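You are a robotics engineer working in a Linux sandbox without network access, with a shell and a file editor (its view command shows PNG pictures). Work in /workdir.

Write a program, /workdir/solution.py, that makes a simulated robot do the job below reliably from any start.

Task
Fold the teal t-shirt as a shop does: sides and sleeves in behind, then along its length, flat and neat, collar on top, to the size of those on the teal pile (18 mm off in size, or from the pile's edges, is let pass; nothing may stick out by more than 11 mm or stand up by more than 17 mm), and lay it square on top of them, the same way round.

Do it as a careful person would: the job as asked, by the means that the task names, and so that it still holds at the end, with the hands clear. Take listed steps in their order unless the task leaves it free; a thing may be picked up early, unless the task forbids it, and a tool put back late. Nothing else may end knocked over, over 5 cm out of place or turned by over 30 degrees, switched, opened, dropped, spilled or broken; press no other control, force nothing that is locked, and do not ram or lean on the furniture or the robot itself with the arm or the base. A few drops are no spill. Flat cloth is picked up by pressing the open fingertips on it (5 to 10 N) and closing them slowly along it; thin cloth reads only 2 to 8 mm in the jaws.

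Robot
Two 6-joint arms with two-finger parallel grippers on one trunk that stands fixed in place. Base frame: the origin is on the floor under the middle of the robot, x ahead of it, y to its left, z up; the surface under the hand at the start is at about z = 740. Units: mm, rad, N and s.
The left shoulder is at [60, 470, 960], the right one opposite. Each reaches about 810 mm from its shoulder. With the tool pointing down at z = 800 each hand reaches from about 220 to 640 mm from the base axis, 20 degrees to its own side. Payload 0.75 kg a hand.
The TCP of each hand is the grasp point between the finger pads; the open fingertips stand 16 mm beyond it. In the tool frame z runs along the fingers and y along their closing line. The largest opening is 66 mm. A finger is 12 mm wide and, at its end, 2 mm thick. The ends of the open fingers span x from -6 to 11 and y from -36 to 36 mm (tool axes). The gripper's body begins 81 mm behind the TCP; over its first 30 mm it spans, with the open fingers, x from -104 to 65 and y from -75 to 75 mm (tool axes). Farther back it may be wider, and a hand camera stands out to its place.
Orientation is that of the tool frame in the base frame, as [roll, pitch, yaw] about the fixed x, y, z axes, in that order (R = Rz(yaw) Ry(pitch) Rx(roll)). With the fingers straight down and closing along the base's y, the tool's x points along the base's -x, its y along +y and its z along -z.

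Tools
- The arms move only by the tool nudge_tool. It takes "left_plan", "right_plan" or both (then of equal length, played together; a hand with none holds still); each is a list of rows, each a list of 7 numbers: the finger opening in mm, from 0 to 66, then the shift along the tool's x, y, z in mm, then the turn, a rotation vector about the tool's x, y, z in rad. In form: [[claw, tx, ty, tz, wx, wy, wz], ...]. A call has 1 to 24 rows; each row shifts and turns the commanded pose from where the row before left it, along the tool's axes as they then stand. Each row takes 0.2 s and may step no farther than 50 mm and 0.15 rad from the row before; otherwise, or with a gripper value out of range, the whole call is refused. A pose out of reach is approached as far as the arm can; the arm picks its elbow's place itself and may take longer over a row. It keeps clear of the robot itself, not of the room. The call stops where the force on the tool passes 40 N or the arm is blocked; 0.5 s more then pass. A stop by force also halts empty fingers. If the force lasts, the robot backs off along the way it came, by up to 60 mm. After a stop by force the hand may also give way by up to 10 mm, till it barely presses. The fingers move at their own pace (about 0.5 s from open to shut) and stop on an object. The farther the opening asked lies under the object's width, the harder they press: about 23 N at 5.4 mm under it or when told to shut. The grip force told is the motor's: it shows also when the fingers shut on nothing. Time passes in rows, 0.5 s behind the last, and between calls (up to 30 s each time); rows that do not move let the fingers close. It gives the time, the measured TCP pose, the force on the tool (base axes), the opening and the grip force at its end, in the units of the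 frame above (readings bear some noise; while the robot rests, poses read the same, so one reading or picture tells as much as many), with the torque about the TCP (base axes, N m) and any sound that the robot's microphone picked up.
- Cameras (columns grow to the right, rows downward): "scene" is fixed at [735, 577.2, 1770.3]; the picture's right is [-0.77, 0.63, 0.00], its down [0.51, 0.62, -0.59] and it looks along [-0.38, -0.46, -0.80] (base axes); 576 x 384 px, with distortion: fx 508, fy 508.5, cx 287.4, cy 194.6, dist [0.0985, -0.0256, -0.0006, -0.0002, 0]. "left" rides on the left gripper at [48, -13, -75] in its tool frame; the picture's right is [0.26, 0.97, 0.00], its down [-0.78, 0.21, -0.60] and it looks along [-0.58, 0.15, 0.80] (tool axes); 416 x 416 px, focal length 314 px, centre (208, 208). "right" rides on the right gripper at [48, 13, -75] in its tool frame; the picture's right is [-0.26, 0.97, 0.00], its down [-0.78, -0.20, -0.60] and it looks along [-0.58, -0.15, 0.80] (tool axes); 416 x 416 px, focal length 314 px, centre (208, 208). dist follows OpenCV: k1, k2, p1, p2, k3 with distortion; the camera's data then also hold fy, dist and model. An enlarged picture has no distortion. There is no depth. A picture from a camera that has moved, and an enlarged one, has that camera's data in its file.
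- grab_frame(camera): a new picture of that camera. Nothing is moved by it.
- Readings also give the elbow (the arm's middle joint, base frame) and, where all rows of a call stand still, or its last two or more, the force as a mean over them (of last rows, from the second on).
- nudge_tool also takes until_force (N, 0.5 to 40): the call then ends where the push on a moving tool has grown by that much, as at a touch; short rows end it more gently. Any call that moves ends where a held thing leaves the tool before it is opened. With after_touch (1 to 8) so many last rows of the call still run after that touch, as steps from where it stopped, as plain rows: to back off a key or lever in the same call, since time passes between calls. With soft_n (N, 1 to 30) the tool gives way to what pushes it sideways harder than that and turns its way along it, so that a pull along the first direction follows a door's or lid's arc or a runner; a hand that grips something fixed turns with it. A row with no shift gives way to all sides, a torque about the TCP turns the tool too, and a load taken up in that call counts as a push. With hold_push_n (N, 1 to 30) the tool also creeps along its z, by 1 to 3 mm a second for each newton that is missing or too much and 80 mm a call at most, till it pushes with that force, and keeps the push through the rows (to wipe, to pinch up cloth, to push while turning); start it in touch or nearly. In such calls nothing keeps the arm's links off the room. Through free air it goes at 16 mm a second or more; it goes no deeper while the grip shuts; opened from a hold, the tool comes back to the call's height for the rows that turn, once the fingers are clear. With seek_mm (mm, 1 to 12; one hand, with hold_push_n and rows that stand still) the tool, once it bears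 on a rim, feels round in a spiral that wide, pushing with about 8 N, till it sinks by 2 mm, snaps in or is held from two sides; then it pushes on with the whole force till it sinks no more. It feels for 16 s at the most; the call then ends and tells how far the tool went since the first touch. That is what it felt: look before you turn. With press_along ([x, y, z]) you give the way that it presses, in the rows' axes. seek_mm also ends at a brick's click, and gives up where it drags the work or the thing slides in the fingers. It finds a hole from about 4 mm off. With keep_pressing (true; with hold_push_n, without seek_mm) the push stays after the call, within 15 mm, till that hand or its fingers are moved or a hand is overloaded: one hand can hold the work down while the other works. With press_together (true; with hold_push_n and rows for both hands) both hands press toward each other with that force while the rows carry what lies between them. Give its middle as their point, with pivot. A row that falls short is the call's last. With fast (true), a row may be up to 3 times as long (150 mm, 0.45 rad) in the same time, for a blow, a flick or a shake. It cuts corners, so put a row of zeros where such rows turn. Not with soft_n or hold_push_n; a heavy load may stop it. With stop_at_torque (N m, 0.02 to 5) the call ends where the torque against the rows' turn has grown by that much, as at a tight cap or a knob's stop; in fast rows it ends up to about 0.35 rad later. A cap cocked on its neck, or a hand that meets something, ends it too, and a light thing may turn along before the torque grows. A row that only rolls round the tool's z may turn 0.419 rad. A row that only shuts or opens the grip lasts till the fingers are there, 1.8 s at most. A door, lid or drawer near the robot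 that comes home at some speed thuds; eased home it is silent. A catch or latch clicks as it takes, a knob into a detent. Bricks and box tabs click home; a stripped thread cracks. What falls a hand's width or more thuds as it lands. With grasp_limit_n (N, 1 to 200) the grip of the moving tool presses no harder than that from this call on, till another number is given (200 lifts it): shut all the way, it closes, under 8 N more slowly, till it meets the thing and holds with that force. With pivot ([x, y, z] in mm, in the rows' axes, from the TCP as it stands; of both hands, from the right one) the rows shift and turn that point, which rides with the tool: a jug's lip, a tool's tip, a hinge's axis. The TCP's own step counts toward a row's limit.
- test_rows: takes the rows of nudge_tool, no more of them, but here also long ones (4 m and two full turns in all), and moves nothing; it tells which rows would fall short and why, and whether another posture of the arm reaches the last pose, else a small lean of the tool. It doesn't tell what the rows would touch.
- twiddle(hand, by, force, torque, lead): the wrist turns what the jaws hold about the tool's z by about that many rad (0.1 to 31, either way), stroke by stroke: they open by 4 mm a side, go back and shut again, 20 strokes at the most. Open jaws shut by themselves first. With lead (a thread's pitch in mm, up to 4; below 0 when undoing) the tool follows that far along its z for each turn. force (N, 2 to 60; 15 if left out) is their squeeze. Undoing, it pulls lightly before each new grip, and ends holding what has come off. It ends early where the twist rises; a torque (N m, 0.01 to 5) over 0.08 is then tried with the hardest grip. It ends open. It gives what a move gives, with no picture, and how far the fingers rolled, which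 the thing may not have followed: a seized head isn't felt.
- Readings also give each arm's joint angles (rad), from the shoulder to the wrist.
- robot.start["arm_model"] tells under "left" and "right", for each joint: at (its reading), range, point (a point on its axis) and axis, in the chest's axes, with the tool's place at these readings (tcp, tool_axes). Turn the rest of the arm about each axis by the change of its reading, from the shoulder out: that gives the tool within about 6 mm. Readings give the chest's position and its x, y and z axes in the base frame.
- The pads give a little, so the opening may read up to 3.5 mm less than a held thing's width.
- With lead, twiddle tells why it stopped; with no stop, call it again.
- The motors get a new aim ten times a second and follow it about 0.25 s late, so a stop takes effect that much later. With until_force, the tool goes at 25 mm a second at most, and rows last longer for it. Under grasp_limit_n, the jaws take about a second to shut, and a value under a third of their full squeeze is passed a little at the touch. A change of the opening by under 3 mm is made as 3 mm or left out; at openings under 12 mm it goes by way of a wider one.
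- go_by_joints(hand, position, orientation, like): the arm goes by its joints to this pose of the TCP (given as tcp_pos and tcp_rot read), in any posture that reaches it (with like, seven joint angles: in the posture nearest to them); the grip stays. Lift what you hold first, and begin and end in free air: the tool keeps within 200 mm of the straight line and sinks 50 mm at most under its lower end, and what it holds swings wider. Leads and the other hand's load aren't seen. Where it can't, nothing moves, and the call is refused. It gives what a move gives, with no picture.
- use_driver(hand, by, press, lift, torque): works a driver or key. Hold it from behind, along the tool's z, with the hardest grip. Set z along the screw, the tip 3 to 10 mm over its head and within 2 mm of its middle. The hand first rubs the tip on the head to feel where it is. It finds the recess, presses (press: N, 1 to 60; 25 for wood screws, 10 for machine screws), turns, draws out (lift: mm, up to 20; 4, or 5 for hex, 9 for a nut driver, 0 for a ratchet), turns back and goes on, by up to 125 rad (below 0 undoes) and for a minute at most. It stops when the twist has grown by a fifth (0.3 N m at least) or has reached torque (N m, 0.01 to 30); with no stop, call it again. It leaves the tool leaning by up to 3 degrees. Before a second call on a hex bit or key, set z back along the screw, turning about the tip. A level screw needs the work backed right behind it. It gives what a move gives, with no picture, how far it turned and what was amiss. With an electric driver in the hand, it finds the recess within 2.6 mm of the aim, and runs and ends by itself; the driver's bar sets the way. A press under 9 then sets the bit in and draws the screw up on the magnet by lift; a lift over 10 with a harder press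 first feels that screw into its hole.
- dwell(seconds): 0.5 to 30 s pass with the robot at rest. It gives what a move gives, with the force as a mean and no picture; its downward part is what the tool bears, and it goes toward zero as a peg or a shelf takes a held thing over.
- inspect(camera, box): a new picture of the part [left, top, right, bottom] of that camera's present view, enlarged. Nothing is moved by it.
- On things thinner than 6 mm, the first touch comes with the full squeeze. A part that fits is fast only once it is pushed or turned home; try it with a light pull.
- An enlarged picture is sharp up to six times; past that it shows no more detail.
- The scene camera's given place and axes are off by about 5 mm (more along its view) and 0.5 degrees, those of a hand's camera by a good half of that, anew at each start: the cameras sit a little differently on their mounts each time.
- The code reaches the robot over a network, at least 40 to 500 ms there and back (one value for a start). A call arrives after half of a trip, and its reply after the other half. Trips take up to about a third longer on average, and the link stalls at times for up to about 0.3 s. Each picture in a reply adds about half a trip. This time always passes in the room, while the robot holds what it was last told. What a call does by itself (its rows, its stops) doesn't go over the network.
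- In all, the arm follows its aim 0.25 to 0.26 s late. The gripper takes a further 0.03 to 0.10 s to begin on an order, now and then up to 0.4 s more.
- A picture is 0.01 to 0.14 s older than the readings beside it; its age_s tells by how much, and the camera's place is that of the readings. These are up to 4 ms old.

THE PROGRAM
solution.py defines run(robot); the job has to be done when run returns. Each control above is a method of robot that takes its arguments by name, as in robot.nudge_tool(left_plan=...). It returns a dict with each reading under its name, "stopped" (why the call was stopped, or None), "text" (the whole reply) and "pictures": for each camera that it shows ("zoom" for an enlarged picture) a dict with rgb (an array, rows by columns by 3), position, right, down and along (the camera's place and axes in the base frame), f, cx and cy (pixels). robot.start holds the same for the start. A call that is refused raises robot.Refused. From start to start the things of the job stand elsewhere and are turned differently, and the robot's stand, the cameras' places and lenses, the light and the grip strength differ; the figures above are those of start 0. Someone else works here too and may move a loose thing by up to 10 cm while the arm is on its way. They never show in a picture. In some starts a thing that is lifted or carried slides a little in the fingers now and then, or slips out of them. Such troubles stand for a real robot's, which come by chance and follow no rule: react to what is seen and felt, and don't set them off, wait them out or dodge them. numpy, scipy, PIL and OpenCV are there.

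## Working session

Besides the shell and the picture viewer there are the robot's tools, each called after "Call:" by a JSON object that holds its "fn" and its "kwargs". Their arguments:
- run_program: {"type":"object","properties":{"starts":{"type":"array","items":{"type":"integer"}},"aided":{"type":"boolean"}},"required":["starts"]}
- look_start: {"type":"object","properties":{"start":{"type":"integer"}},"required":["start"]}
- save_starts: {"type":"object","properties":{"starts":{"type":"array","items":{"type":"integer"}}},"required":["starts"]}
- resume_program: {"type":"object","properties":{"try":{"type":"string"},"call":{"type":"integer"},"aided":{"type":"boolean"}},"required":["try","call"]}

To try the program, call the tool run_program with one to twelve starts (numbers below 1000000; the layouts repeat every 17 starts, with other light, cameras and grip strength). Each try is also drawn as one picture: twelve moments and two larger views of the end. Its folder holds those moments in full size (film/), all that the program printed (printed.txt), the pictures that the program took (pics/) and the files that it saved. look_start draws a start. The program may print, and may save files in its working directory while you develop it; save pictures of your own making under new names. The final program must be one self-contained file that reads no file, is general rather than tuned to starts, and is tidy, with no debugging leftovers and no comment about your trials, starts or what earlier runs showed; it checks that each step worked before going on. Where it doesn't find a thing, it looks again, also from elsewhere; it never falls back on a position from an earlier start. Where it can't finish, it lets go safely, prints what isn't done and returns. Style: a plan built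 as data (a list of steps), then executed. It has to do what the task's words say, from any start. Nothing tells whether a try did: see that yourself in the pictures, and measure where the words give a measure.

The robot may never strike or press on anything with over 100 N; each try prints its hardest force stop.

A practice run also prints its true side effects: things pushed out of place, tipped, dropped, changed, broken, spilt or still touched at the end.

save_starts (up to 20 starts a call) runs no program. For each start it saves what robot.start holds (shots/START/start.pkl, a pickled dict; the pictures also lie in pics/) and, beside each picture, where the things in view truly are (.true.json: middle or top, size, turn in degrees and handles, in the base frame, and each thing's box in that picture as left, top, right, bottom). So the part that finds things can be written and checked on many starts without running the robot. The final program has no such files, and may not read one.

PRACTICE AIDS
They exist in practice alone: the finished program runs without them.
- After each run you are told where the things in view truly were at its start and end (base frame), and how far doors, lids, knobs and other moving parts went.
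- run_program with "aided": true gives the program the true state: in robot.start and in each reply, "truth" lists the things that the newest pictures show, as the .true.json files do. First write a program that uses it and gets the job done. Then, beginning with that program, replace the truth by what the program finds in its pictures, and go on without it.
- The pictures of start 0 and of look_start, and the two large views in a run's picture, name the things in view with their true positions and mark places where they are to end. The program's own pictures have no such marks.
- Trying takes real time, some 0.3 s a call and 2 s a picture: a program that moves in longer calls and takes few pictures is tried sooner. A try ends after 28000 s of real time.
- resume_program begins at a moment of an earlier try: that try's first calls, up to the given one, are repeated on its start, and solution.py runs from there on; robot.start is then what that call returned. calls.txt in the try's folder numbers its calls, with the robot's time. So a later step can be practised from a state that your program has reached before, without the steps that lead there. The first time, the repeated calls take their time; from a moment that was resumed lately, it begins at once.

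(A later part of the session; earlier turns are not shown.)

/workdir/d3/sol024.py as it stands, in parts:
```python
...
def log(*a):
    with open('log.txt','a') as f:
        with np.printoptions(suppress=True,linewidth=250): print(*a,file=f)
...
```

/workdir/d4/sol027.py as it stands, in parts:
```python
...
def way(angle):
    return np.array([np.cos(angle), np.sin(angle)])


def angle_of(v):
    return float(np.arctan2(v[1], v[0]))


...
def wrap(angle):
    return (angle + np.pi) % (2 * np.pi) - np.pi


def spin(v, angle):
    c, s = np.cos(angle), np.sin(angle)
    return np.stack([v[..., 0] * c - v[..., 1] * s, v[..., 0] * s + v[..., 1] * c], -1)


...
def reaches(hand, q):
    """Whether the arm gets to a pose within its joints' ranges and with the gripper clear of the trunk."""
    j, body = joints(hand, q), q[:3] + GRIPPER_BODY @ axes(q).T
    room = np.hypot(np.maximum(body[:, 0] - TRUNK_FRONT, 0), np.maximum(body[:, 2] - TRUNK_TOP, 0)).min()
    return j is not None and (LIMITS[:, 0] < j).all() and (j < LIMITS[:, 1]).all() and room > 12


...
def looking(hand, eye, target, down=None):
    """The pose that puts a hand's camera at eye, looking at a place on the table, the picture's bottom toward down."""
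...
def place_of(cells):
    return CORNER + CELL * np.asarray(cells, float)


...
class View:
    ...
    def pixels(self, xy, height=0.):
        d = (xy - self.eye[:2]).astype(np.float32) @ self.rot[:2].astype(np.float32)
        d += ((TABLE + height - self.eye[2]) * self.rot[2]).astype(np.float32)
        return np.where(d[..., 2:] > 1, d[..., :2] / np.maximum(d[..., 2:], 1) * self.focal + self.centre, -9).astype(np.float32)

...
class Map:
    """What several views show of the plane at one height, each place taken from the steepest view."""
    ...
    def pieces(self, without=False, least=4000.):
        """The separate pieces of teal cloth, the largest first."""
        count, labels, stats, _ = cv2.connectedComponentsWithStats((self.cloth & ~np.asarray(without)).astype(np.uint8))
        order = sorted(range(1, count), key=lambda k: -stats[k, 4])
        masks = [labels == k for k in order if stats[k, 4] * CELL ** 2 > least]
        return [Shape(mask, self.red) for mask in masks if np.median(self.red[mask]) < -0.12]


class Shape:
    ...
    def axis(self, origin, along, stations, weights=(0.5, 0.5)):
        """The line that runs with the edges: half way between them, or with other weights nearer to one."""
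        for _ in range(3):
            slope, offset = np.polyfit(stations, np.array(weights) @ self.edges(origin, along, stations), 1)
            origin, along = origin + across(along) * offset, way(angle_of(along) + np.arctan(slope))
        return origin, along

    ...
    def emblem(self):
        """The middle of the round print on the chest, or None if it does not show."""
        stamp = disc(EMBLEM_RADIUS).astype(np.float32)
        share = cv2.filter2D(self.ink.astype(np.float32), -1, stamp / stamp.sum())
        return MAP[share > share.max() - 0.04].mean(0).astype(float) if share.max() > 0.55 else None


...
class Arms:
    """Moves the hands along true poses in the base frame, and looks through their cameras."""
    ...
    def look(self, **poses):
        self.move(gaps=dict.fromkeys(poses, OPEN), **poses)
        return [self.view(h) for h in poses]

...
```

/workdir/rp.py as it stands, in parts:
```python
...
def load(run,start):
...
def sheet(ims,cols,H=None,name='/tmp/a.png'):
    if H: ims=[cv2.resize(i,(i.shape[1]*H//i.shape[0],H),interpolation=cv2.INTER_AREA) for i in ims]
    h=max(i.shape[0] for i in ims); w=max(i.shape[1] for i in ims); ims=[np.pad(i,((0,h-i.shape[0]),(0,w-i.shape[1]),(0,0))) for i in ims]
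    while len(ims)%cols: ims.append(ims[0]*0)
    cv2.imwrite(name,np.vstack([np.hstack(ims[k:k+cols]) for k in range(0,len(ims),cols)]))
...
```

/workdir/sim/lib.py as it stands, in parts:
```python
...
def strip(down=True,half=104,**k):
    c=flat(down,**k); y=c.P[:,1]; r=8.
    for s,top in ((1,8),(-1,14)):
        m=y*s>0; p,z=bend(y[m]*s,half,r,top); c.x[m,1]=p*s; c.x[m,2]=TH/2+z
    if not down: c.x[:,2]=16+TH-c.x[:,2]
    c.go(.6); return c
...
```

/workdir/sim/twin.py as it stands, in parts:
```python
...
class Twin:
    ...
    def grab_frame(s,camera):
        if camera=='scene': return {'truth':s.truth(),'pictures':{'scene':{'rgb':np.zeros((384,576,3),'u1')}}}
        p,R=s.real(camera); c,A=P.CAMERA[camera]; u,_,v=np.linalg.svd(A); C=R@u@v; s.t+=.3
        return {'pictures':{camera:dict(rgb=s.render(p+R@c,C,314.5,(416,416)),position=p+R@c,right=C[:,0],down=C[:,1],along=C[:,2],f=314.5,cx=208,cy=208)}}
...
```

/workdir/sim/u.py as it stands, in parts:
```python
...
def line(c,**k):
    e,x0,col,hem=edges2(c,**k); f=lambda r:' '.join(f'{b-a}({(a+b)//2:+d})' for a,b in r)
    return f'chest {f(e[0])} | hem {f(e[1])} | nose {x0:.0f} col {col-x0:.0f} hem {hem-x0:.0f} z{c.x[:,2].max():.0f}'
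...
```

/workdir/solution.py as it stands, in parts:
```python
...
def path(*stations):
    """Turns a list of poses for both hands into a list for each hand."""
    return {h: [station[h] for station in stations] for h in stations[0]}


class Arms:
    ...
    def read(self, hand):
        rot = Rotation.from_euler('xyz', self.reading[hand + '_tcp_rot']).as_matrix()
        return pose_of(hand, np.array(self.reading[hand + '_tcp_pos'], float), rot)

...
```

View /tmp/a.png

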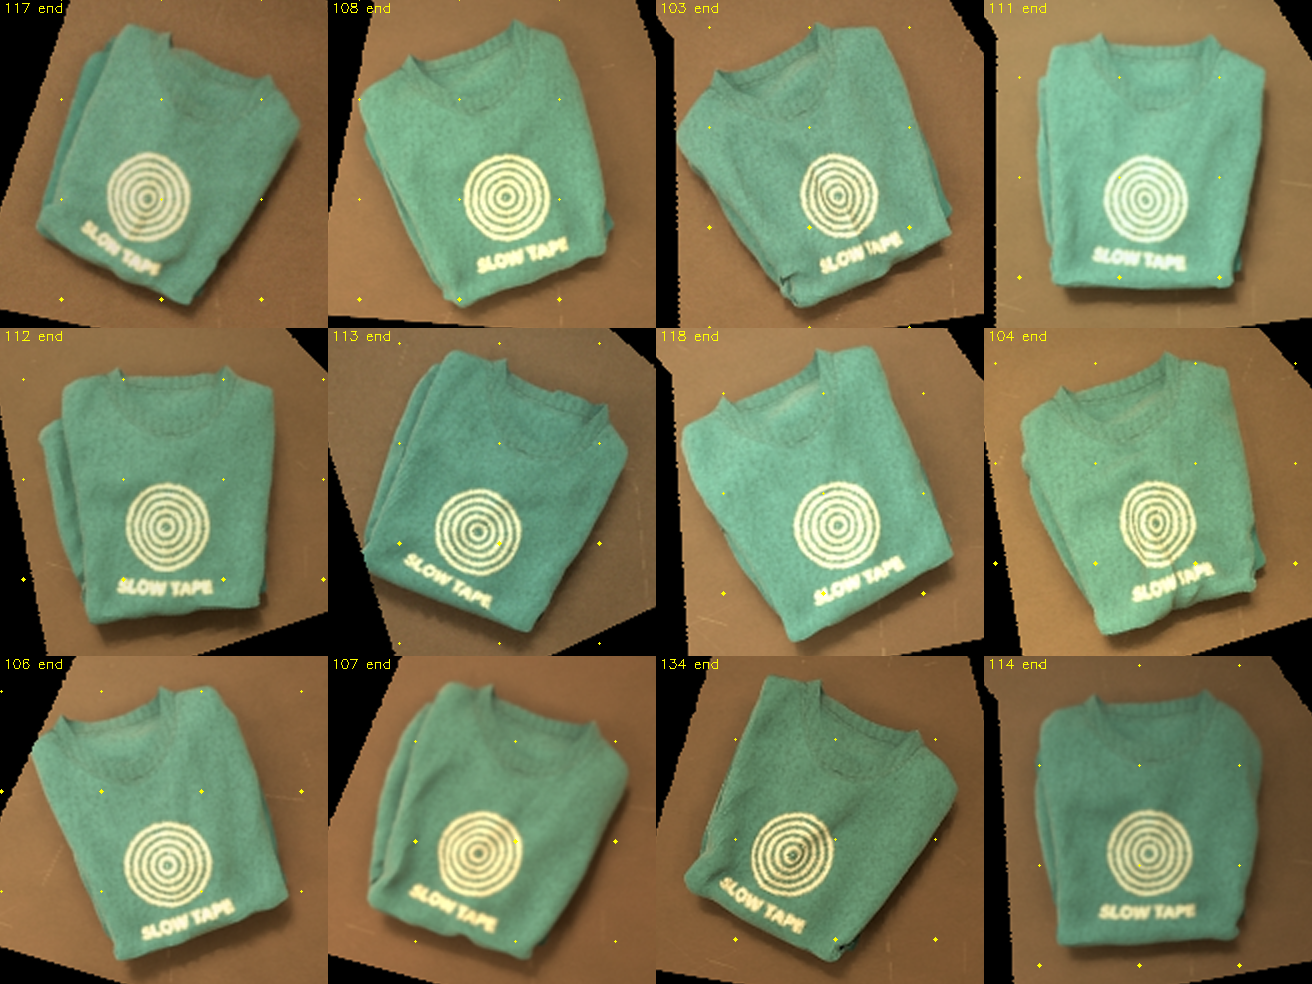

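View /workdir/runs/027_start103/film.png

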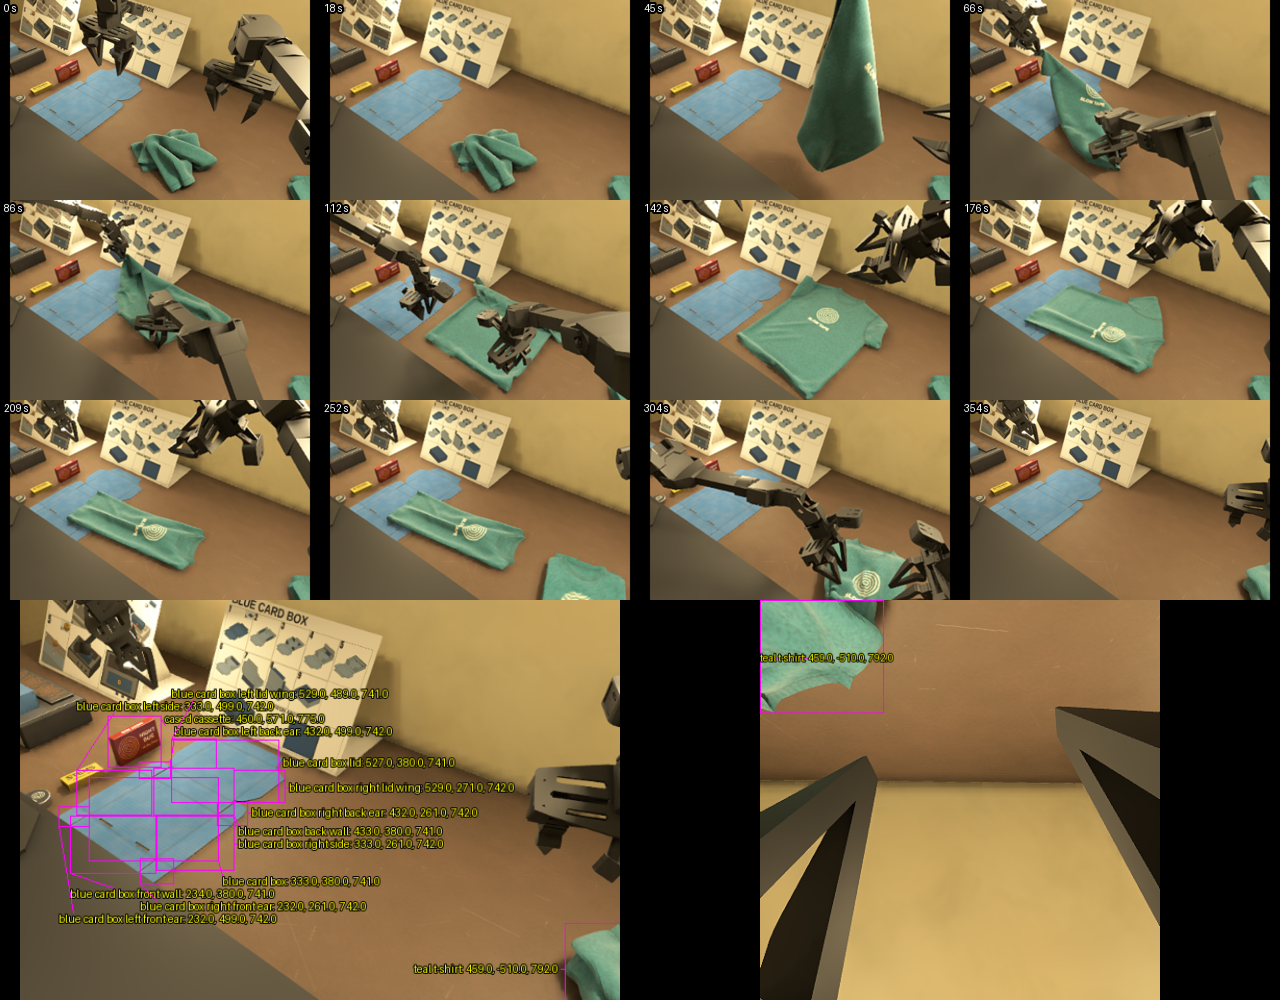

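```bash
cd /workdir && python3 - <<'EOF'
import glob,os,collections,time
R=collections.defaultdict(list)
for d in sorted(glob.glob('runs/*_start*')):
    try:
        L=open(d+'/calls.txt').read().strip().split('\n'); t=float(L[-1].split()[1])
    except Exception as e: t=0;L=[]
    R[os.path.basename(d)[:3]].append((t,os.path.getmtime(d+'/calls.txt') if os.path.exists(d+'/calls.txt') else 0,os.path.getmtime(d+'/solution.py') if os.path.exists(d+'/solution.py') else 0,min([os.path.getmtime(f) for f in glob.glob(d+'/pics/*')] or [0])))
for k,v in R.items():
    f=lambda x:time.strftime('%d %H:%M',time.gmtime(x))
    print(k,len(v),'sim max',max(x[0] for x in v),'sum',round(sum(x[0] for x in v)),'end',f(min(x[1] for x in v)),f(max(x[1] for x in v)),'sol',f(min(x[2] for x in v)),'pic',f(min(x[3] for x in v)))
EOF
ls runs | grep 025; tail -12 runs/025_start$(ls runs | grep 025 | head -1 | sed 's/.*start//')/printed.txt | cut -c1-260
```

```text
002 1 sim max 0 sum 0 end 01 00:00 01 00:00 sol 01 00:00 pic 01 00:00
003 1 sim max 13.1 sum 13 end 01 00:00 01 00:00 sol 27 09:09 pic 01 00:00
004 1 sim max 22.1 sum 22 end 01 00:00 01 00:00 sol 27 09:11 pic 01 00:00
005 6 sim max 55.0 sum 280 end 01 00:00 01 00:00 sol 27 09:15 pic 01 00:00
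006 6 sim max 30.8 sum 158 end 01 00:00 01 00:00 sol 27 09:19 pic 01 00:00
007 4 sim max 42.6 sum 114 end 01 00:00 01 00:00 sol 27 09:27 pic 01 00:00
008 6 sim max 72.2 sum 192 end 01 00:00 01 00:00 sol 27 09:43 pic 01 00:00
009 5 sim max 118.2 sum 473 end 01 00:00 01 00:00 sol 27 10:04 pic 01 00:00
010 1 sim max 154.6 sum 155 end 01 00:00 01 00:00 sol 27 10:24 pic 01 00:00
011 1 sim max 106.7 sum 107 end 01 00:00 01 00:00 sol 27 10:49 pic 01 00:00
012 12 sim max 360.3 sum 3471 end 01 00:00 01 00:00 sol 27 11:14 pic 01 00:00
013 12 sim max 361.1 sum 3501 end 01 00:00 01 00:00 sol 27 12:35 pic 01 00:00
014 12 sim max 360.0 sum 3302 end 01 00:00 01 00:00 sol 27 13:51 pic 01 00:00
015 12 sim max 372.8 sum 2453 end 01 00:00 01 00:00 sol 27 15:07 pic 01 00:00
016 1 sim max 246.0 sum 246 end 01 00:00 01 00:00 sol 27 16:14 pic 01 00:00
017 12 sim max 408.4 sum 3938 end 01 00:00 01 00:00 sol 27 17:18 pic 01 00:00
018 12 sim max 508.6 sum 4625 end 01 00:00 01 00:00 sol 27 19:04 pic 01 00:00
019 12 sim max 495.3 sum 4588 end 01 00:00 01 00:00 sol 27 21:03 pic 01 00:00
020 1 sim max 8.1 sum 8 end 01 00:00 01 00:00 sol 27 22:13 pic 01 00:00
021 1 sim max 8.6 sum 9 end 01 00:00 01 00:00 sol 27 22:13 pic 01 00:00
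022 8 sim max 200.9 sum 1045 end 01 00:00 01 00:00 sol 27 22:23 pic 01 00:00
023 12 sim max 587.4 sum 4755 end 01 00:00 01 00:00 sol 27 23:02 pic 01 00:00
024 12 sim max 605.0 sum 6402 end 01 00:00 01 00:00 sol 28 00:50 pic 01 00:00
025 12 sim max 387.4 sum 4169 end 01 00:00 01 00:00 sol 28 02:56 pic 01 00:00
026 12 sim max 956.4 sum 5726 end 01 00:00 01 00:00 sol 28 03:53 pic 01 00:00
027 12 sim max 436.9 sum 4531 end 01 00:00 01 00:00 sol 28 06:08 pic 01 00:00
tw_ 13 sim max 0 sum 0 end 01 00:00 01 00:00 sol 01 00:00 pic 01 00:00
025_start68
025_start69
025_start70
025_start72
025_start74
025_start77
025_start78
025_start79
025_start80
025_start81
025_start83
025_start84
```

```bash
cd /workdir && cat > r9.py <<'EOF'
from rp import *
RUN=sys.argv[1]; STARTS=[int(s) for s in sys.argv[2:]]
ims=[]
for s in STARTS:
    V=load(RUN,s); v=V[-1]; m=P.Map([v],53); p=m.pieces(least=15000)[0]
    # frame of the packet: from the outline's minimal rectangle, collar up
    pts=P.place_of(np.argwhere(p.mask)).astype('f4'); (cx,cy),(w,h),a=cv2.minAreaRect(pts); a=np.radians(a)
    em=p.emblem(); c=np.array([cx,cy]); a=min([a+k*np.pi/2 for k in range(-4,4)],key=lambda t:abs(P.wrap(t)))
    mid,al=p.axis(c,P.way(a),np.arange(-80,81,10)); a=P.angle_of(al)
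    g=np.moveaxis(np.mgrid[140:-140:-0.6,140:-140:-0.6],0,-1); xy=(mid+P.spin(g,a)).astype('f4')
    im=cv2.remap(v.rgb,v.pixels(xy,53),None,cv2.INTER_CUBIC)
    red=np.log(im[...,0]+4.)-np.log(im[...,1]+4.); e=P.spin(em-mid,-a); near=np.linalg.norm(g-e,axis=2)<50
    white=(red>np.median(red[near&(np.linalg.norm(g-e,axis=2)>46)])+0.25)&near&(g[...,0]>e[0]-44)
    q=g[white]; print(s,'print across',np.ptp(q[np.abs(q[:,0]-e[0])<20,1]).round(1),'along',np.ptp(q[:,0]).round(1))
    im=np.ascontiguousarray(im[...,::-1]); im=cv2.convertScaleAbs(im,alpha=1.5,beta=-50)
    for y in range(-130,131,10): 
        x=int((140-y)/0.6); cv2.line(im,(x,228),(x,238 if y%50 else 246),(0,0,255),1)
    cv2.putText(im,str(s),(3,14),0,0.5,(0,255,255)); ims.append(im)
sheet(ims,3)
EOF
python3 r9.py 027 112 117 107 113 103 104 >/tmp/o.txt; cp /tmp/a.png /tmp/b.png; cat /tmp/o.txt;  python3 r9.py 027 108 111 118 106 134 114
```

```text
112 print across 84.0 along 87.0
117 print across 83.4 along 87.6
107 print across 84.0 along 87.6
113 print across 85.8 along 86.4
103 print across 75.6 along 85.8
104 print across 73.8 along 85.8
108 print across 85.2 along 85.8
111 print across 82.8 along 85.8
118 print across 87.0 along 86.4
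106 print across 86.4 along 85.2
134 print across 79.2 along 88.8
114 print across 85.2 along 87.0
```

View /tmp/b.png

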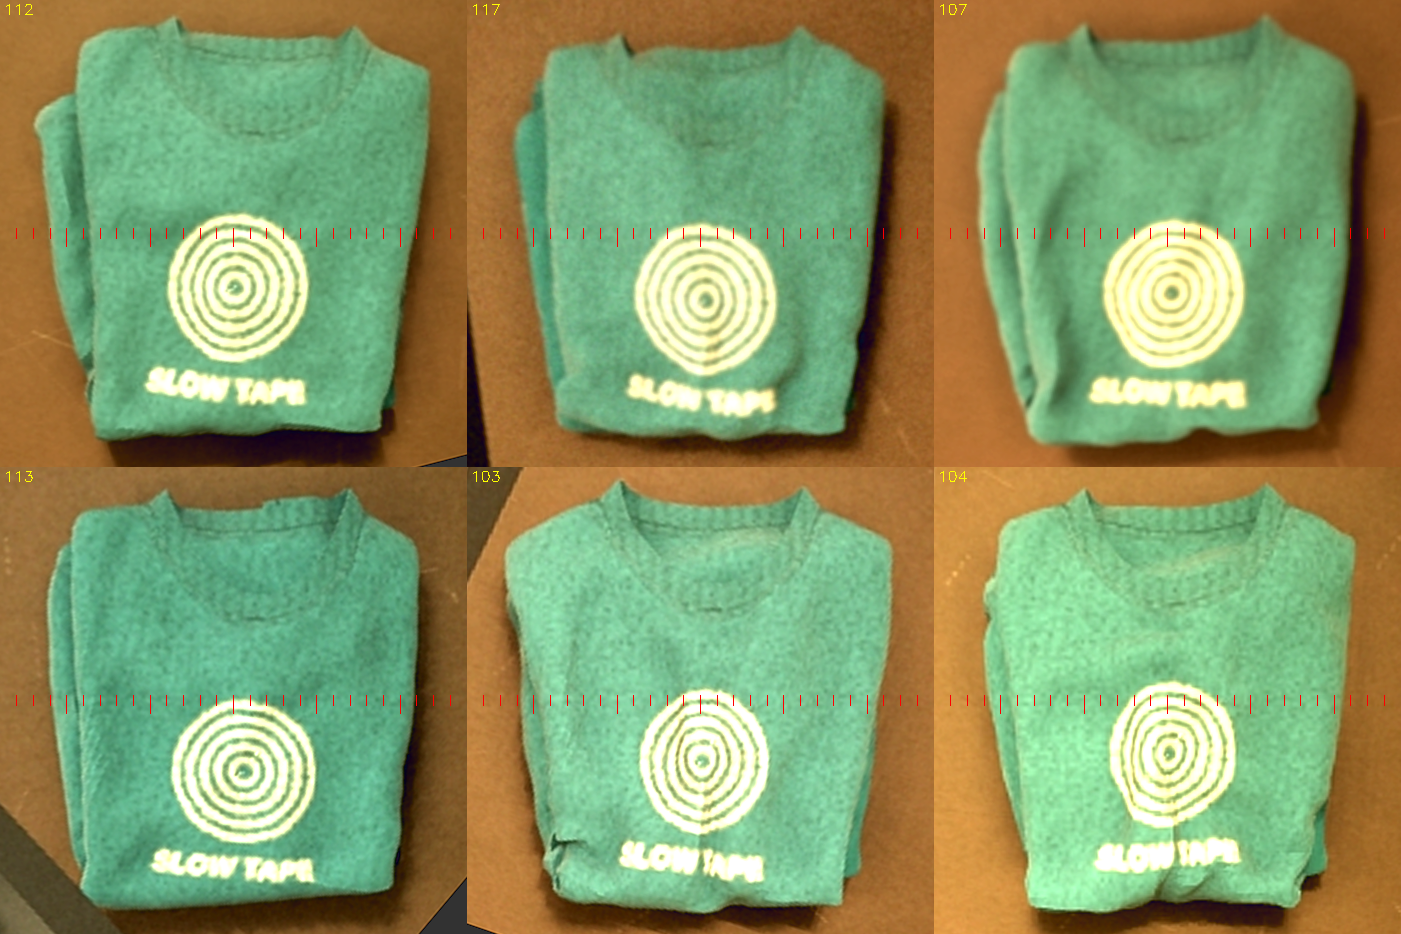

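```bash
cd /workdir && ls runs/025_start68 runs/025_start68/pics | head -30; ls runs/025_start68/pics | tail -5; tail -15 runs/025_start68/printed.txt | cut -c1-300; grep -n "truth\|DEV" runs/025_start68/solution.py | head -20
```

```text
runs/025_start68:
calls.txt
f0.png
f1.png
film
film.png
g1.png
g1z.png
g2.png
g2z.png
log.txt
m0.png
m2.png
m4.png
m5.png
p.png
p_1.png
p_2.png
pics
printed.txt
solution.py
views.pkl
x1.png
x2.png

runs/025_start68/pics:
000_left.json
000_left.png
000_right.json
000_right.png
193_right.png
196_zoom.json
196_zoom.png
197_right.json
197_right.png
257:        self.rgb = np.asarray(picture['rgb'])  # DEV
378:        log('  calib', len(owners), agree.sum(), np.degrees(self.offsets('left')).round(1), np.degrees(self.offsets('right')).round(1))  # DEV
477:    for t in r.get('truth') or []:
480:    if 'truth' not in robot.start: return
483:        for u in r.get('truth') or []:
603:        keep_view(view)  # DEV
639:            note_move(self, tracks, 60 * len(short))  # DEV
675:        wanted = poses  # DEV
687:            log('   RECLOSE')  # DEV
691:            log('   pinch miss', hand, (fingertips(self.where(hand)) - fingertips(wanted[hand])).round(1), 'gap', self.reading[hand + '_finger_gap'])  # DEV
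722:        log('PAIR', self.middle.round(1), round(self.span, 1), round(self.heading, 3))  # DEV
883:        record(self, views, name, middle)  # DEV
893:        q = min((q for q in poses if q is not None), key=self.on_rim, default=None)  # DEV
894:        log('TAKE', hand, xy.round(), None if q is None else (q.round(2), self.on_rim(q), [k for k, p in enumerate(poses) if p is q]))  # DEV
910:            record_pile(self, views, fit)  # DEV
923:            log('PUSH', self.pile.round(2), goal.round(2), round(off), 'cost', round(cost), push.places[-1, 0].round(2))  # DEV
937:        log(agreeing)  # DEV
942:                log('PIECE', place.round(2), size.round(), round(piece.area / size.prod(), 2))  # DEV
949:    im = draw(views); im[(job.rims & ~shrunk(job.rims, 2))[::-1, ::-1]] = (255, 0, 0); cv2.imwrite('m0.png', im[..., ::-1])  # DEV
1000:        log('TRAIL', free, fingertips(arms.where(free)).round(), full_length, by_corner)  # DEV
```

```bash
cd /workdir && sed -n 470,495p runs/025_start68/solution.py | cut -c1-260; for d in runs/025_start*; do echo $d; grep -a -i "t-shirt\|TRUTH" $d/log.txt | tail -3 | cut -c1-260; done; python3 - <<'EOF'
import cv2,glob,numpy as np
ims=[]
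for d in sorted(glob.glob('/workdir/runs/025_start*')):
    im=cv2.imread(d+'/g2z.png') if glob.glob(d+'/g2z.png') else None
    im=cv2.imread(d+'/g2.png') if glob.glob(d+'/g2.png') else np.zeros((300,300,3),'u1')
    print(d,im.shape)
    im=cv2.resize(im,(330,330*im.shape[0]//im.shape[1])); im=np.pad(im,((0,max(0,330-im.shape[0])),(0,0),(0,0)))[:330].copy(); cv2.putText(im,d[-2:],(3,30),0,0.7,(0,255,255),2); ims.append(im)
cv2.imwrite('/tmp/c.png',np.vstack([np.hstack(ims[k:k+4]) for k in (0,4,8)]))
EOF
```

```text
    for l in r['text'].split('\n'):
        if 'reach' in l or 'clear' in l or 'short' in l: log('   NOTE',l[:260])
def keep_view(v):
    KEPT_VIEWS.append(v)
    with open('views.pkl','ab') as f: pickle.dump({k:x for k,x in v.__dict__.items() if k not in ('colours','clear')},f)
    log('  view',len(KEPT_VIEWS)-1,v.hand)
def shirt_of(r):
    for t in r.get('truth') or []:
        if t['name']=='teal t-shirt': return t
def tell(robot,cams=('right','left','scene')):
    if 'truth' not in robot.start: return
    for c in cams:
        r=robot.grab_frame(camera=c); t=shirt_of(r)
        for u in r.get('truth') or []:
            if u['name']=='folded teal t-shirt': log('  SLAB',u['centre'],u['yaw'])
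        if t: log('  TRUTH',{k:t[k] for k in t if k not in ('name','box','handles')}); return t
def draw(views,name=None,height=0.,pts=(),polys=(),box=None,zoom=1):
    out=np.zeros(MAP_SHAPE+(3,),'u1'); W=np.zeros(MAP_SHAPE)
    for v in views:
        seen=v.from_above(height)[3]; w=seen/(np.linalg.norm(MAP-v.eye[:2],axis=2)+0.35*(v.eye[2]-TABLE))
        im=cv2.remap(np.ascontiguousarray(v.rgb),v.pixels(MAP,height),None,cv2.INTER_LINEAR); b=w>W; out[b]=im[b]; W[b]=w[b]
    out=cv2.resize(out,None,fx=zoom,fy=zoom,interpolation=cv2.INTER_CUBIC)
    c=lambda p:tuple(int(round((t+.5)*zoom-.5)) for t in cell_of(p[:2])[::-1])
    for x in range(200,900,100):
        for y in range(-800,600,100): cv2.circle(out,c((x,y)),1 if y and x!=400 else 2,(255,255,0),-1)
    for k,p in enumerate(pts): cv2.circle(out,c(p),3,[(255,0,0),(255,0,255),(0,0,255),(255,255,255)][k%4],1)
runs/025_start68
  TRUTH {'centre': [430.0, -258.0, 932.0], 'corners': [[350.0, -148.0, 826.0], [444.0, -339.0, 1014.0], [519.0, -249.0, 1024.0], [419.0, -103.0, 779.0]], 'top_z': 1130.0, 'own_corners': [[467.0, -164.0, 789.0], [507.0, -258.0, 793.0], [473.0, -299.0, 1018.0], 
  TRUTH x2 {'centre': [346.0, 143.0, 1131.0], 'corners': [[291.0, 118.0, 903.0], [387.0, 96.0, 932.0], [391.0, 185.0, 1084.0], [282.0, 179.0, 898.0]], 'top_z': 1385.0, 'own_corners': [[346.0, 172.0, 860.0], [343.0, 128.0, 917.0], [364.0, 188.0, 1267.0], [317.0
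  TRUTH {'centre': [346.0, 140.0, 1131.0], 'corners': [[290.0, 109.0, 904.0], [386.0, 89.0, 932.0], [389.0, 185.0, 1084.0], [283.0, 171.0, 897.0]], 'top_z': 1385.0, 'own_corners': [[348.0, 163.0, 860.0], [341.0, 119.0, 917.0], [364.0, 188.0, 1267.0], [316.0, 1
runs/025_start69
  TRUTH g1z {'centre': [378.0, -246.0, 796.0], 'corners': [[256.0, -181.0, 796.0], [292.0, -352.0, 803.0], [493.0, -336.0, 767.0], [472.0, -130.0, 807.0]], 'top_z': 824.0, 'own_corners': [[474.0, -164.0, 789.0], [497.0, -264.0, 794.0], [422.0, -236.0, 802.0], 
  TRUTH g2z {'centre': [379.0, -247.0, 794.0], 'corners': [[256.0, -180.0, 798.0], [293.0, -354.0, 802.0], [494.0, -335.0, 762.0], [473.0, -135.0, 808.0]], 'top_z': 815.0, 'own_corners': [[476.0, -162.0, 788.0], [500.0, -267.0, 793.0], [423.0, -236.0, 794.0], 
  TRUTH {'centre': [379.0, -247.0, 794.0], 'corners': [[256.0, -180.0, 798.0], [293.0, -354.0, 802.0], [494.0, -335.0, 762.0], [473.0, -135.0, 808.0]], 'top_z': 815.0, 'own_corners': [[476.0, -162.0, 788.0], [500.0, -267.0, 793.0], [423.0, -236.0, 794.0], [415
runs/025_start70
  TRUTH g1z {'centre': [375.0, -255.0, 797.0], 'corners': [[249.0, -205.0, 797.0], [295.0, -363.0, 805.0], [507.0, -333.0, 781.0], [470.0, -142.0, 787.0]], 'top_z': 822.0, 'own_corners': [[444.0, -204.0, 793.0], [491.0, -255.0, 789.0], [415.0, -216.0, 798.0], 
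  TRUTH g2z {'centre': [376.0, -254.0, 794.0], 'corners': [[253.0, -196.0, 797.0], [295.0, -364.0, 804.0], [508.0, -335.0, 781.0], [473.0, -138.0, 784.0]], 'top_z': 815.0, 'own_corners': [[448.0, -201.0, 791.0], [491.0, -255.0, 789.0], [418.0, -216.0, 794.0], 
  TRUTH {'centre': [376.0, -254.0, 794.0], 'corners': [[253.0, -196.0, 797.0], [295.0, -364.0, 804.0], [508.0, -335.0, 781.0], [473.0, -138.0, 784.0]], 'top_z': 815.0, 'own_corners': [[448.0, -201.0, 791.0], [491.0, -255.0, 789.0], [418.0, -216.0, 794.0], [419
runs/025_start72
  TRUTH g1z {'centre': [386.0, -235.0, 796.0], 'corners': [[260.0, -178.0, 790.0], [293.0, -335.0, 804.0], [506.0, -334.0, 784.0], [470.0, -112.0, 793.0]], 'top_z': 824.0, 'own_corners': [[467.0, -154.0, 787.0], [513.0, -255.0, 788.0], [430.0, -221.0, 802.0], 
  TRUTH g2z {'centre': [386.0, -235.0, 794.0], 'corners': [[260.0, -178.0, 790.0], [292.0, -337.0, 802.0], [506.0, -334.0, 786.0], [472.0, -113.0, 796.0]], 'top_z': 820.0, 'own_corners': [[468.0, -152.0, 786.0], [515.0, -258.0, 789.0], [434.0, -220.0, 792.0], 
  TRUTH {'centre': [386.0, -235.0, 794.0], 'corners': [[260.0, -178.0, 790.0], [292.0, -337.0, 802.0], [506.0, -334.0, 786.0], [472.0, -113.0, 796.0]], 'top_z': 820.0, 'own_corners': [[468.0, -152.0, 786.0], [515.0, -258.0, 789.0], [434.0, -220.0, 792.0], [437
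runs/025_start74
  TRUTH g1z {'centre': [372.0, -267.0, 798.0], 'corners': [[242.0, -215.0, 795.0], [282.0, -359.0, 797.0], [485.0, -359.0, 789.0], [452.0, -133.0, 784.0]], 'top_z': 826.0, 'own_corners': [[456.0, -229.0, 786.0], [503.0, -325.0, 792.0], [409.0, -277.0, 795.0], 
  TRUTH g2z {'centre': [372.0, -266.0, 795.0], 'corners': [[242.0, -212.0, 794.0], [279.0, -360.0, 806.0], [487.0, -357.0, 790.0], [452.0, -133.0, 784.0]], 'top_z': 817.0, 'own_corners': [[461.0, -229.0, 787.0], [503.0, -329.0, 791.0], [406.0, -278.0, 794.0], 
  TRUTH {'centre': [372.0, -266.0, 795.0], 'corners': [[242.0, -212.0, 794.0], [279.0, -360.0, 806.0], [487.0, -357.0, 790.0], [452.0, -133.0, 784.0]], 'top_z': 817.0, 'own_corners': [[461.0, -229.0, 787.0], [503.0, -329.0, 791.0], [406.0, -278.0, 794.0], [423
runs/025_start77
  TRUTH g1z {'centre': [363.0, -247.0, 797.0], 'corners': [[230.0, -201.0, 798.0], [303.0, -360.0, 791.0], [502.0, -317.0, 788.0], [452.0, -123.0, 793.0]], 'top_z': 824.0, 'own_corners': [[417.0, -197.0, 804.0], [463.0, -248.0, 799.0], [391.0, -214.0, 799.0], 
  TRUTH g2z {'centre': [363.0, -246.0, 794.0], 'corners': [[227.0, -199.0, 793.0], [292.0, -356.0, 800.0], [501.0, -319.0, 787.0], [453.0, -120.0, 789.0]], 'top_z': 815.0, 'own_corners': [[420.0, -194.0, 795.0], [463.0, -248.0, 795.0], [391.0, -211.0, 794.0], 
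  TRUTH {'centre': [363.0, -246.0, 794.0], 'corners': [[227.0, -199.0, 793.0], [292.0, -356.0, 800.0], [501.0, -319.0, 787.0], [453.0, -120.0, 789.0]], 'top_z': 815.0, 'own_corners': [[420.0, -194.0, 795.0], [463.0, -248.0, 795.0], [391.0, -211.0, 794.0], [410
runs/025_start78
  TRUTH {'centre': [425.0, -255.0, 938.0], 'corners': [[364.0, -136.0, 805.0], [406.0, -324.0, 939.0], [494.0, -283.0, 1088.0], [426.0, -116.0, 786.0]], 'top_z': 1130.0, 'own_corners': [[451.0, -172.0, 787.0], [498.0, -257.0, 793.0], [468.0, -251.0, 1045.0], [
  TRUTH x2 {'centre': [336.0, 137.0, 1138.0], 'corners': [[270.0, 150.0, 1163.0], [299.0, 65.0, 905.0], [395.0, 122.0, 990.0], [383.0, 192.0, 1067.0]], 'top_z': 1397.0, 'own_corners': [[285.0, 136.0, 865.0], [327.0, 154.0, 925.0], [313.0, 178.0, 1289.0], [291.
  TRUTH {'centre': [337.0, 133.0, 1138.0], 'corners': [[271.0, 142.0, 1163.0], [301.0, 52.0, 907.0], [397.0, 115.0, 967.0], [381.0, 191.0, 1066.0]], 'top_z': 1397.0, 'own_corners': [[292.0, 123.0, 865.0], [329.0, 147.0, 924.0], [311.0, 174.0, 1288.0], [291.0, 
runs/025_start79
  TRUTH g1z {'centre': [372.0, -257.0, 794.0], 'corners': [[251.0, -194.0, 790.0], [289.0, -359.0, 803.0], [514.0, -314.0, 788.0], [445.0, -128.0, 790.0]], 'top_z': 815.0, 'own_corners': [[463.0, -165.0, 792.0], [516.0, -286.0, 793.0], [414.0, -232.0, 787.0], 
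  TRUTH g2z {'centre': [372.0, -257.0, 793.0], 'corners': [[251.0, -194.0, 790.0], [288.0, -360.0, 802.0], [514.0, -315.0, 788.0], [445.0, -130.0, 792.0]], 'top_z': 813.0, 'own_corners': [[463.0, -164.0, 792.0], [516.0, -286.0, 793.0], [413.0, -231.0, 786.0], 
  TRUTH {'centre': [372.0, -257.0, 793.0], 'corners': [[251.0, -194.0, 790.0], [288.0, -360.0, 802.0], [514.0, -315.0, 788.0], [445.0, -130.0, 792.0]], 'top_z': 813.0, 'own_corners': [[463.0, -164.0, 792.0], [516.0, -286.0, 793.0], [413.0, -231.0, 786.0], [428
runs/025_start80
  TRUTH g1z {'centre': [375.0, -245.0, 797.0], 'corners': [[243.0, -210.0, 795.0], [306.0, -361.0, 805.0], [508.0, -321.0, 785.0], [452.0, -119.0, 790.0]], 'top_z': 824.0, 'own_corners': [[446.0, -180.0, 791.0], [497.0, -240.0, 790.0], [409.0, -207.0, 797.0], 
  TRUTH g2z {'centre': [375.0, -245.0, 794.0], 'corners': [[246.0, -203.0, 805.0], [306.0, -362.0, 804.0], [508.0, -324.0, 787.0], [453.0, -118.0, 791.0]], 'top_z': 815.0, 'own_corners': [[448.0, -183.0, 783.0], [497.0, -241.0, 791.0], [410.0, -210.0, 796.0], 
  TRUTH {'centre': [375.0, -245.0, 794.0], 'corners': [[246.0, -203.0, 805.0], [306.0, -362.0, 804.0], [508.0, -324.0, 787.0], [453.0, -118.0, 791.0]], 'top_z': 815.0, 'own_corners': [[448.0, -183.0, 783.0], [497.0, -241.0, 791.0], [410.0, -210.0, 796.0], [432
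runs/025_start81
  TRUTH g1z {'centre': [364.0, -253.0, 796.0], 'corners': [[238.0, -201.0, 794.0], [288.0, -362.0, 804.0], [499.0, -320.0, 806.0], [443.0, -126.0, 790.0]], 'top_z': 825.0, 'own_corners': [[431.0, -183.0, 785.0], [473.0, -287.0, 809.0], [430.0, -259.0, 794.0], 
  TRUTH g2z {'centre': [363.0, -253.0, 794.0], 'corners': [[229.0, -215.0, 798.0], [287.0, -363.0, 803.0], [498.0, -319.0, 807.0], [444.0, -126.0, 793.0]], 'top_z': 816.0, 'own_corners': [[432.0, -181.0, 785.0], [473.0, -286.0, 801.0], [429.0, -260.0, 789.0], 
  TRUTH {'centre': [363.0, -253.0, 794.0], 'corners': [[229.0, -215.0, 798.0], [287.0, -363.0, 803.0], [498.0, -319.0, 807.0], [444.0, -126.0, 793.0]], 'top_z': 816.0, 'own_corners': [[432.0, -181.0, 785.0], [473.0, -286.0, 801.0], [429.0, -260.0, 789.0], [428
runs/025_start83
  TRUTH g1z {'centre': [373.0, -249.0, 796.0], 'corners': [[239.0, -208.0, 800.0], [293.0, -360.0, 797.0], [508.0, -315.0, 799.0], [448.0, -122.0, 785.0]], 'top_z': 823.0, 'own_corners': [[443.0, -162.0, 783.0], [486.0, -240.0, 789.0], [412.0, -221.0, 799.0], 
  TRUTH g2z {'centre': [373.0, -249.0, 794.0], 'corners': [[239.0, -208.0, 801.0], [294.0, -361.0, 796.0], [508.0, -317.0, 799.0], [450.0, -122.0, 786.0]], 'top_z': 818.0, 'own_corners': [[446.0, -161.0, 783.0], [487.0, -240.0, 789.0], [412.0, -221.0, 794.0], 
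  TRUTH {'centre': [373.0, -249.0, 794.0], 'corners': [[239.0, -208.0, 801.0], [294.0, -361.0, 796.0], [508.0, -317.0, 799.0], [450.0, -122.0, 786.0]], 'top_z': 818.0, 'own_corners': [[446.0, -161.0, 783.0], [487.0, -240.0, 789.0], [412.0, -221.0, 794.0], [436
runs/025_start84
  TRUTH g1z {'centre': [377.0, -244.0, 795.0], 'corners': [[249.0, -191.0, 788.0], [286.0, -346.0, 806.0], [495.0, -341.0, 781.0], [428.0, -99.0, 789.0]], 'top_z': 819.0, 'own_corners': [[453.0, -145.0, 786.0], [496.0, -250.0, 788.0], [412.0, -214.0, 789.0], [
  TRUTH g2z {'centre': [377.0, -244.0, 793.0], 'corners': [[249.0, -188.0, 788.0], [287.0, -349.0, 804.0], [495.0, -343.0, 778.0], [461.0, -120.0, 788.0]], 'top_z': 817.0, 'own_corners': [[455.0, -145.0, 786.0], [496.0, -252.0, 788.0], [411.0, -213.0, 788.0], 
  TRUTH {'centre': [377.0, -244.0, 793.0], 'corners': [[249.0, -188.0, 788.0], [287.0, -349.0, 804.0], [495.0, -343.0, 778.0], [461.0, -120.0, 788.0]], 'top_z': 817.0, 'own_corners': [[455.0, -145.0, 786.0], [496.0, -252.0, 788.0], [411.0, -213.0, 788.0], [415
/workdir/runs/025_start68 (540, 540, 3)
/workdir/runs/025_start69 (540, 540, 3)
/workdir/runs/025_start70 (540, 540, 3)
/workdir/runs/025_start72 (540, 540, 3)
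/workdir/runs/025_start74 (540, 540, 3)
/workdir/runs/025_start77 (540, 540, 3)
/workdir/runs/025_start78 (540, 540, 3)
/workdir/runs/025_start79 (540, 540, 3)
/workdir/runs/025_start80 (540, 540, 3)
/workdir/runs/025_start81 (540, 540, 3)
/workdir/runs/025_start83 (540, 540, 3)
/workdir/runs/025_start84 (540, 540, 3)
```

View /tmp/c.png

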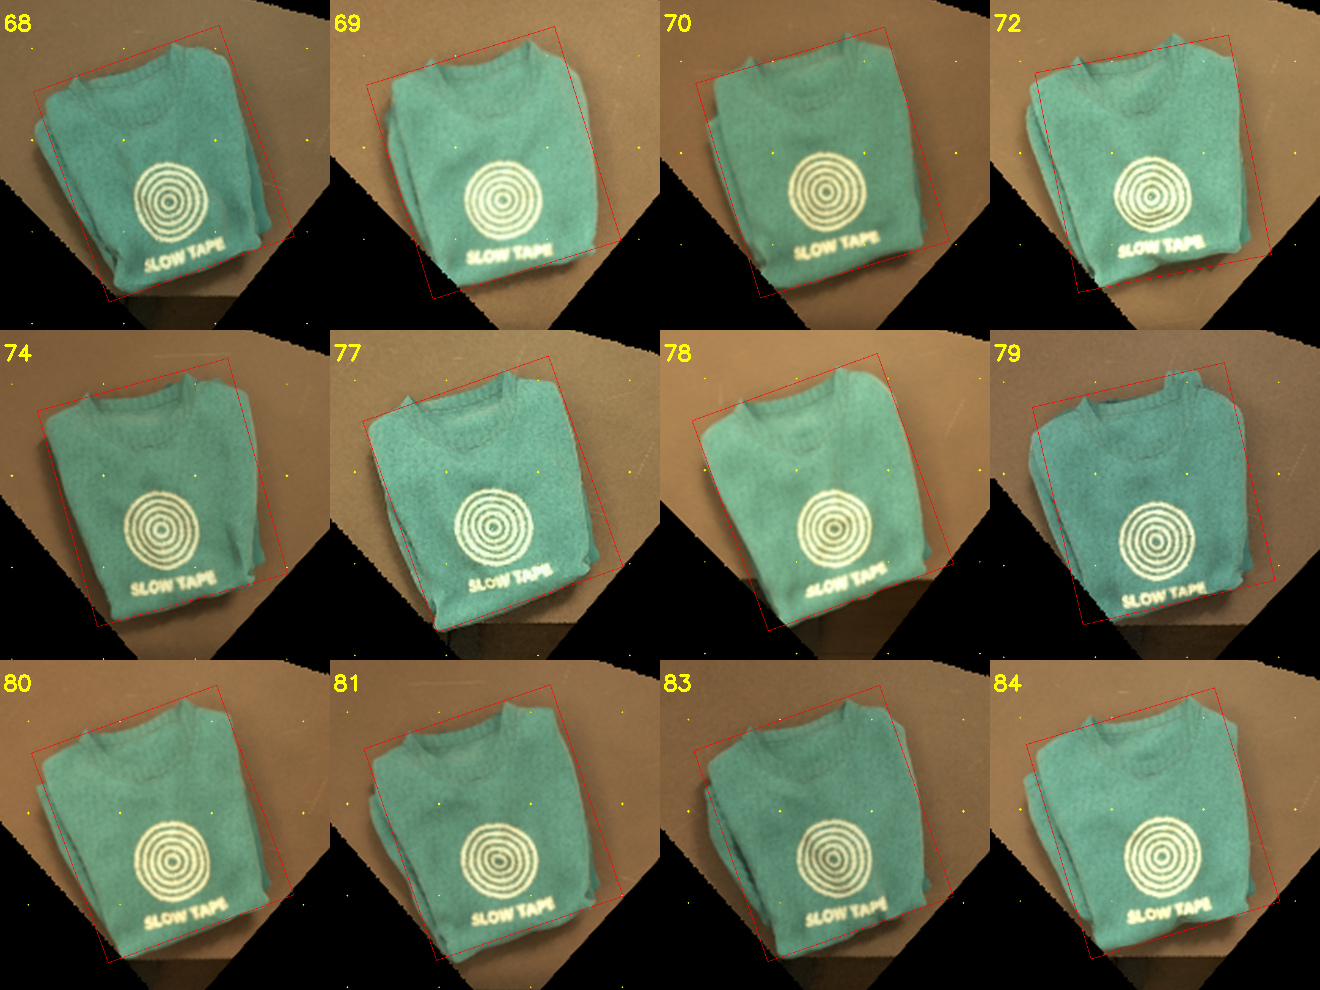

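```bash
cd /workdir && for s in 103 104; do echo == $s; tail -12 runs/027_start$s/printed.txt; tail -42 runs/027_start$s/calls.txt | tr '\n' ';'; echo; done; grep -n "def look\b" -A22 solution.py; grep -n "class Arms" -A16 solution.py; grep -n "^PILE_TOP\|PILE_TOP *[,=]" solution.py | head -3; grep -n "class Job" -A14 solution.py; cmp solution.py d4/sol027.py && echo same
```

```text
== 103
205 s: slide the pile within reach
274 s: fold the shirt along its length onto the pile
308 s: pat the folded shirt flat
320 s: check that it lies square
  it measures 230 by 247 mm
325 s: slide the pile back
343 s: check its size
  it measures 230 by 247 mm
344 s: free the hands
352 s: put down what is left in them
352 s: leave the pile in its place
352 s: move the hands clear
125 261.9 s nudge_tool;126 264.1 s nudge_tool;127 264.9 s nudge_tool;128 266.5 s nudge_tool;129 271.9 s nudge_tool;130 273.7 s nudge_tool;131 273.8 s grab_frame;132 279.0 s nudge_tool;133 280.4 s nudge_tool;134 287.9 s nudge_tool;135 289.1 s nudge_tool;136 294.6 s nudge_tool;137 295.5 s nudge_tool;138 298.7 s nudge_tool;139 300.0 s nudge_tool;140 300.8 s nudge_tool;141 302.1 s nudge_tool;142 303.5 s nudge_tool;143 308.3 s nudge_tool;144 310.7 s nudge_tool;145 316.1 s nudge_tool;146 319.5 s nudge_tool;147 320.4 s nudge_tool;148 325.0 s nudge_tool;149 325.1 s grab_frame;150 326.0 s nudge_tool;151 326.8 s nudge_tool;152 326.8 s grab_frame;153 331.2 s nudge_tool;154 332.0 s nudge_tool;155 333.8 s nudge_tool;156 335.3 s nudge_tool;157 336.7 s nudge_tool;158 337.5 s nudge_tool;159 339.1 s nudge_tool;160 343.0 s nudge_tool;161 343.1 s grab_frame;162 344.5 s nudge_tool;163 344.5 s grab_frame;164 350.2 s nudge_tool;165 352.0 s nudge_tool;166 353.6 s nudge_tool;
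== 104
218 s: slide the pile within reach
250 s: fold the shirt along its length onto the pile
284 s: pat the folded shirt flat
297 s: check that it lies square
  it measures 219 by 244 mm
302 s: slide the pile back
319 s: check its size
  it measures 218 by 245 mm
320 s: free the hands
328 s: put down what is left in them
328 s: leave the pile in its place
328 s: move the hands clear
106 236.6 s nudge_tool;107 238.8 s nudge_tool;108 240.6 s nudge_tool;109 241.4 s nudge_tool;110 243.0 s nudge_tool;111 248.5 s nudge_tool;112 250.5 s nudge_tool;113 250.6 s grab_frame;114 255.9 s nudge_tool;115 257.4 s nudge_tool;116 265.0 s nudge_tool;117 266.4 s nudge_tool;118 271.7 s nudge_tool;119 272.5 s nudge_tool;120 275.5 s nudge_tool;121 276.3 s nudge_tool;122 277.1 s nudge_tool;123 278.5 s nudge_tool;124 280.1 s nudge_tool;125 284.5 s nudge_tool;126 286.9 s nudge_tool;127 292.3 s nudge_tool;128 295.8 s nudge_tool;129 296.8 s nudge_tool;130 301.6 s nudge_tool;131 301.7 s grab_frame;132 302.7 s nudge_tool;133 303.5 s nudge_tool;134 303.6 s grab_frame;135 308.0 s nudge_tool;136 308.8 s nudge_tool;137 311.0 s nudge_tool;138 312.8 s nudge_tool;139 313.6 s nudge_tool;140 315.2 s nudge_tool;141 318.9 s nudge_tool;142 319.0 s grab_frame;143 320.2 s nudge_tool;144 320.4 s grab_frame;145 326.2 s nudge_tool;146 327.8 s nudge_tool;147 329.6 s nudge_tool;
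521:    def look(self, **poses):
522-        self.move(gaps=dict.fromkeys(poses, OPEN), **poses)
523-        return [self.view(h) for h in poses]
524-
525-    def in_rows(self, steps):
526-        """The steps from the present command on, those that are too long for one row in parts."""
527-        before, parts = self.command, []
528-        for step in steps:
529-            count = rows_needed({h: (before[h], q) for h, (q, _) in step.items()}, 49, 0.142)
530-            parts += [{h: (before[h] + (q - before[h]) * k / count, gap) for h, (q, gap) in step.items()}
531-                      for k in range(1, count + 1)]
532-            before = {h: q for h, (q, _) in step.items()}
533-        return parts
534-
535-    def play(self, tracks, push=None):
536-        """Plays equally long lists of (commanded pose, gap), one for each hand named; with push, pressing down."""
537-        steps, shortfalls = [dict(zip(tracks, step)) for step in zip(*tracks.values())], 0
538-        while steps:
539-            steps, call = self.in_rows(steps), {}
540-            for hand in tracks:
541-                poses = [self.command[hand]] + [step[hand][0] for step in steps[:24]]
542-                call[hand + '_plan'] = [row(a, b, step[hand][1]) for a, b, step in zip(poses, poses[1:], steps)]
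543-            if push:
480:class Arms:
481-    """Moves the hands along true poses in the base frame, and looks through their cameras."""
482-
483-    def __init__(self, robot):
484-        self.robot, self.reading, self.calibration = robot, robot.start, Calibration()
485-        self.command = {h: self.read(h) for h in HANDS}
486-        self.gap = dict.fromkeys(HANDS, OPEN)
487-
488-    def read(self, hand):
489-        rot = Rotation.from_euler('xyz', self.reading[hand + '_tcp_rot']).as_matrix()
490-        return pose_of(hand, np.array(self.reading[hand + '_tcp_pos'], float), rot)
491-
492-    def where(self, hand):
493-        return with_offsets(hand, self.read(hand), self.calibration.offsets(hand))
494-
495-    def aim(self, hand, rise=0.):
496-        return with_offsets(hand, self.command[hand], self.calibration.offsets(hand)) + shift(rise=rise)
650:PILE_TOP, PILE_GYRATION = 41., 88.
777:class Job:
778-    """What the steps share: the arms, the pile's place and where it belongs, and the shirt as last seen."""
779-
780-    def __init__(self, robot):
781-        self.arms = Arms(robot)
782-        self.pile = self.home = self.shirt = self.rims = None
783-        self.first_grip, self.by_corner = ('left', (0, 1)), True
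784-        self.fetched = self.on_pile = self.cramped = False
785-
786-    def sweep(self, stations, middle=0.):
787-        """Views from the left hand's stations and their mirror images for the right hand."""
788-        views = []
789-        for (x, y, z), (to_x, to_y), down in stations:
790-            views += self.arms.look(**{h: looking(h, [x, middle + s * y, z], [to_x, middle + s * to_y], s * down)
791-                                       for h, s in SIDE.items()})
same
```

```bash
cd /workdir && cp d4/sol027.py solution.py && cat >> solution.py <<'EOF'


whole_job = run


def run(robot):
    if 'truth' not in robot.start:
        return whole_job(robot)
    truth = robot.grab_frame(camera='right').get('truth') or []
    for thing in truth:
        print({k: v for k, v in thing.items() if k not in ('box', 'handles')})
    shirt = next((t for t in truth if t['name'] == 'teal t-shirt'), None)
    if shirt:
        arms, c = Arms(robot), np.array(shirt['centre'][:2])
        for eye in (c + [-170, 20], c + [0, 190]):
            ahead = angle_of(c - eye)
            q = looking('right', [*eye, 1010.], c + 110 * way(ahead), ahead + np.pi)
            if reaches('right', q):
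                arms.look(right=q)
EOF
python3 -c "import solution" && (setsid nohup sh -c 'while [ $(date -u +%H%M) -lt 0824 ]; do sleep 10; done; cp /workdir/d4/sol027.py /workdir/solution.py' >/dev/null 2>&1 & echo $! > /tmp/restore.pid)
```

```text
(no output)
```

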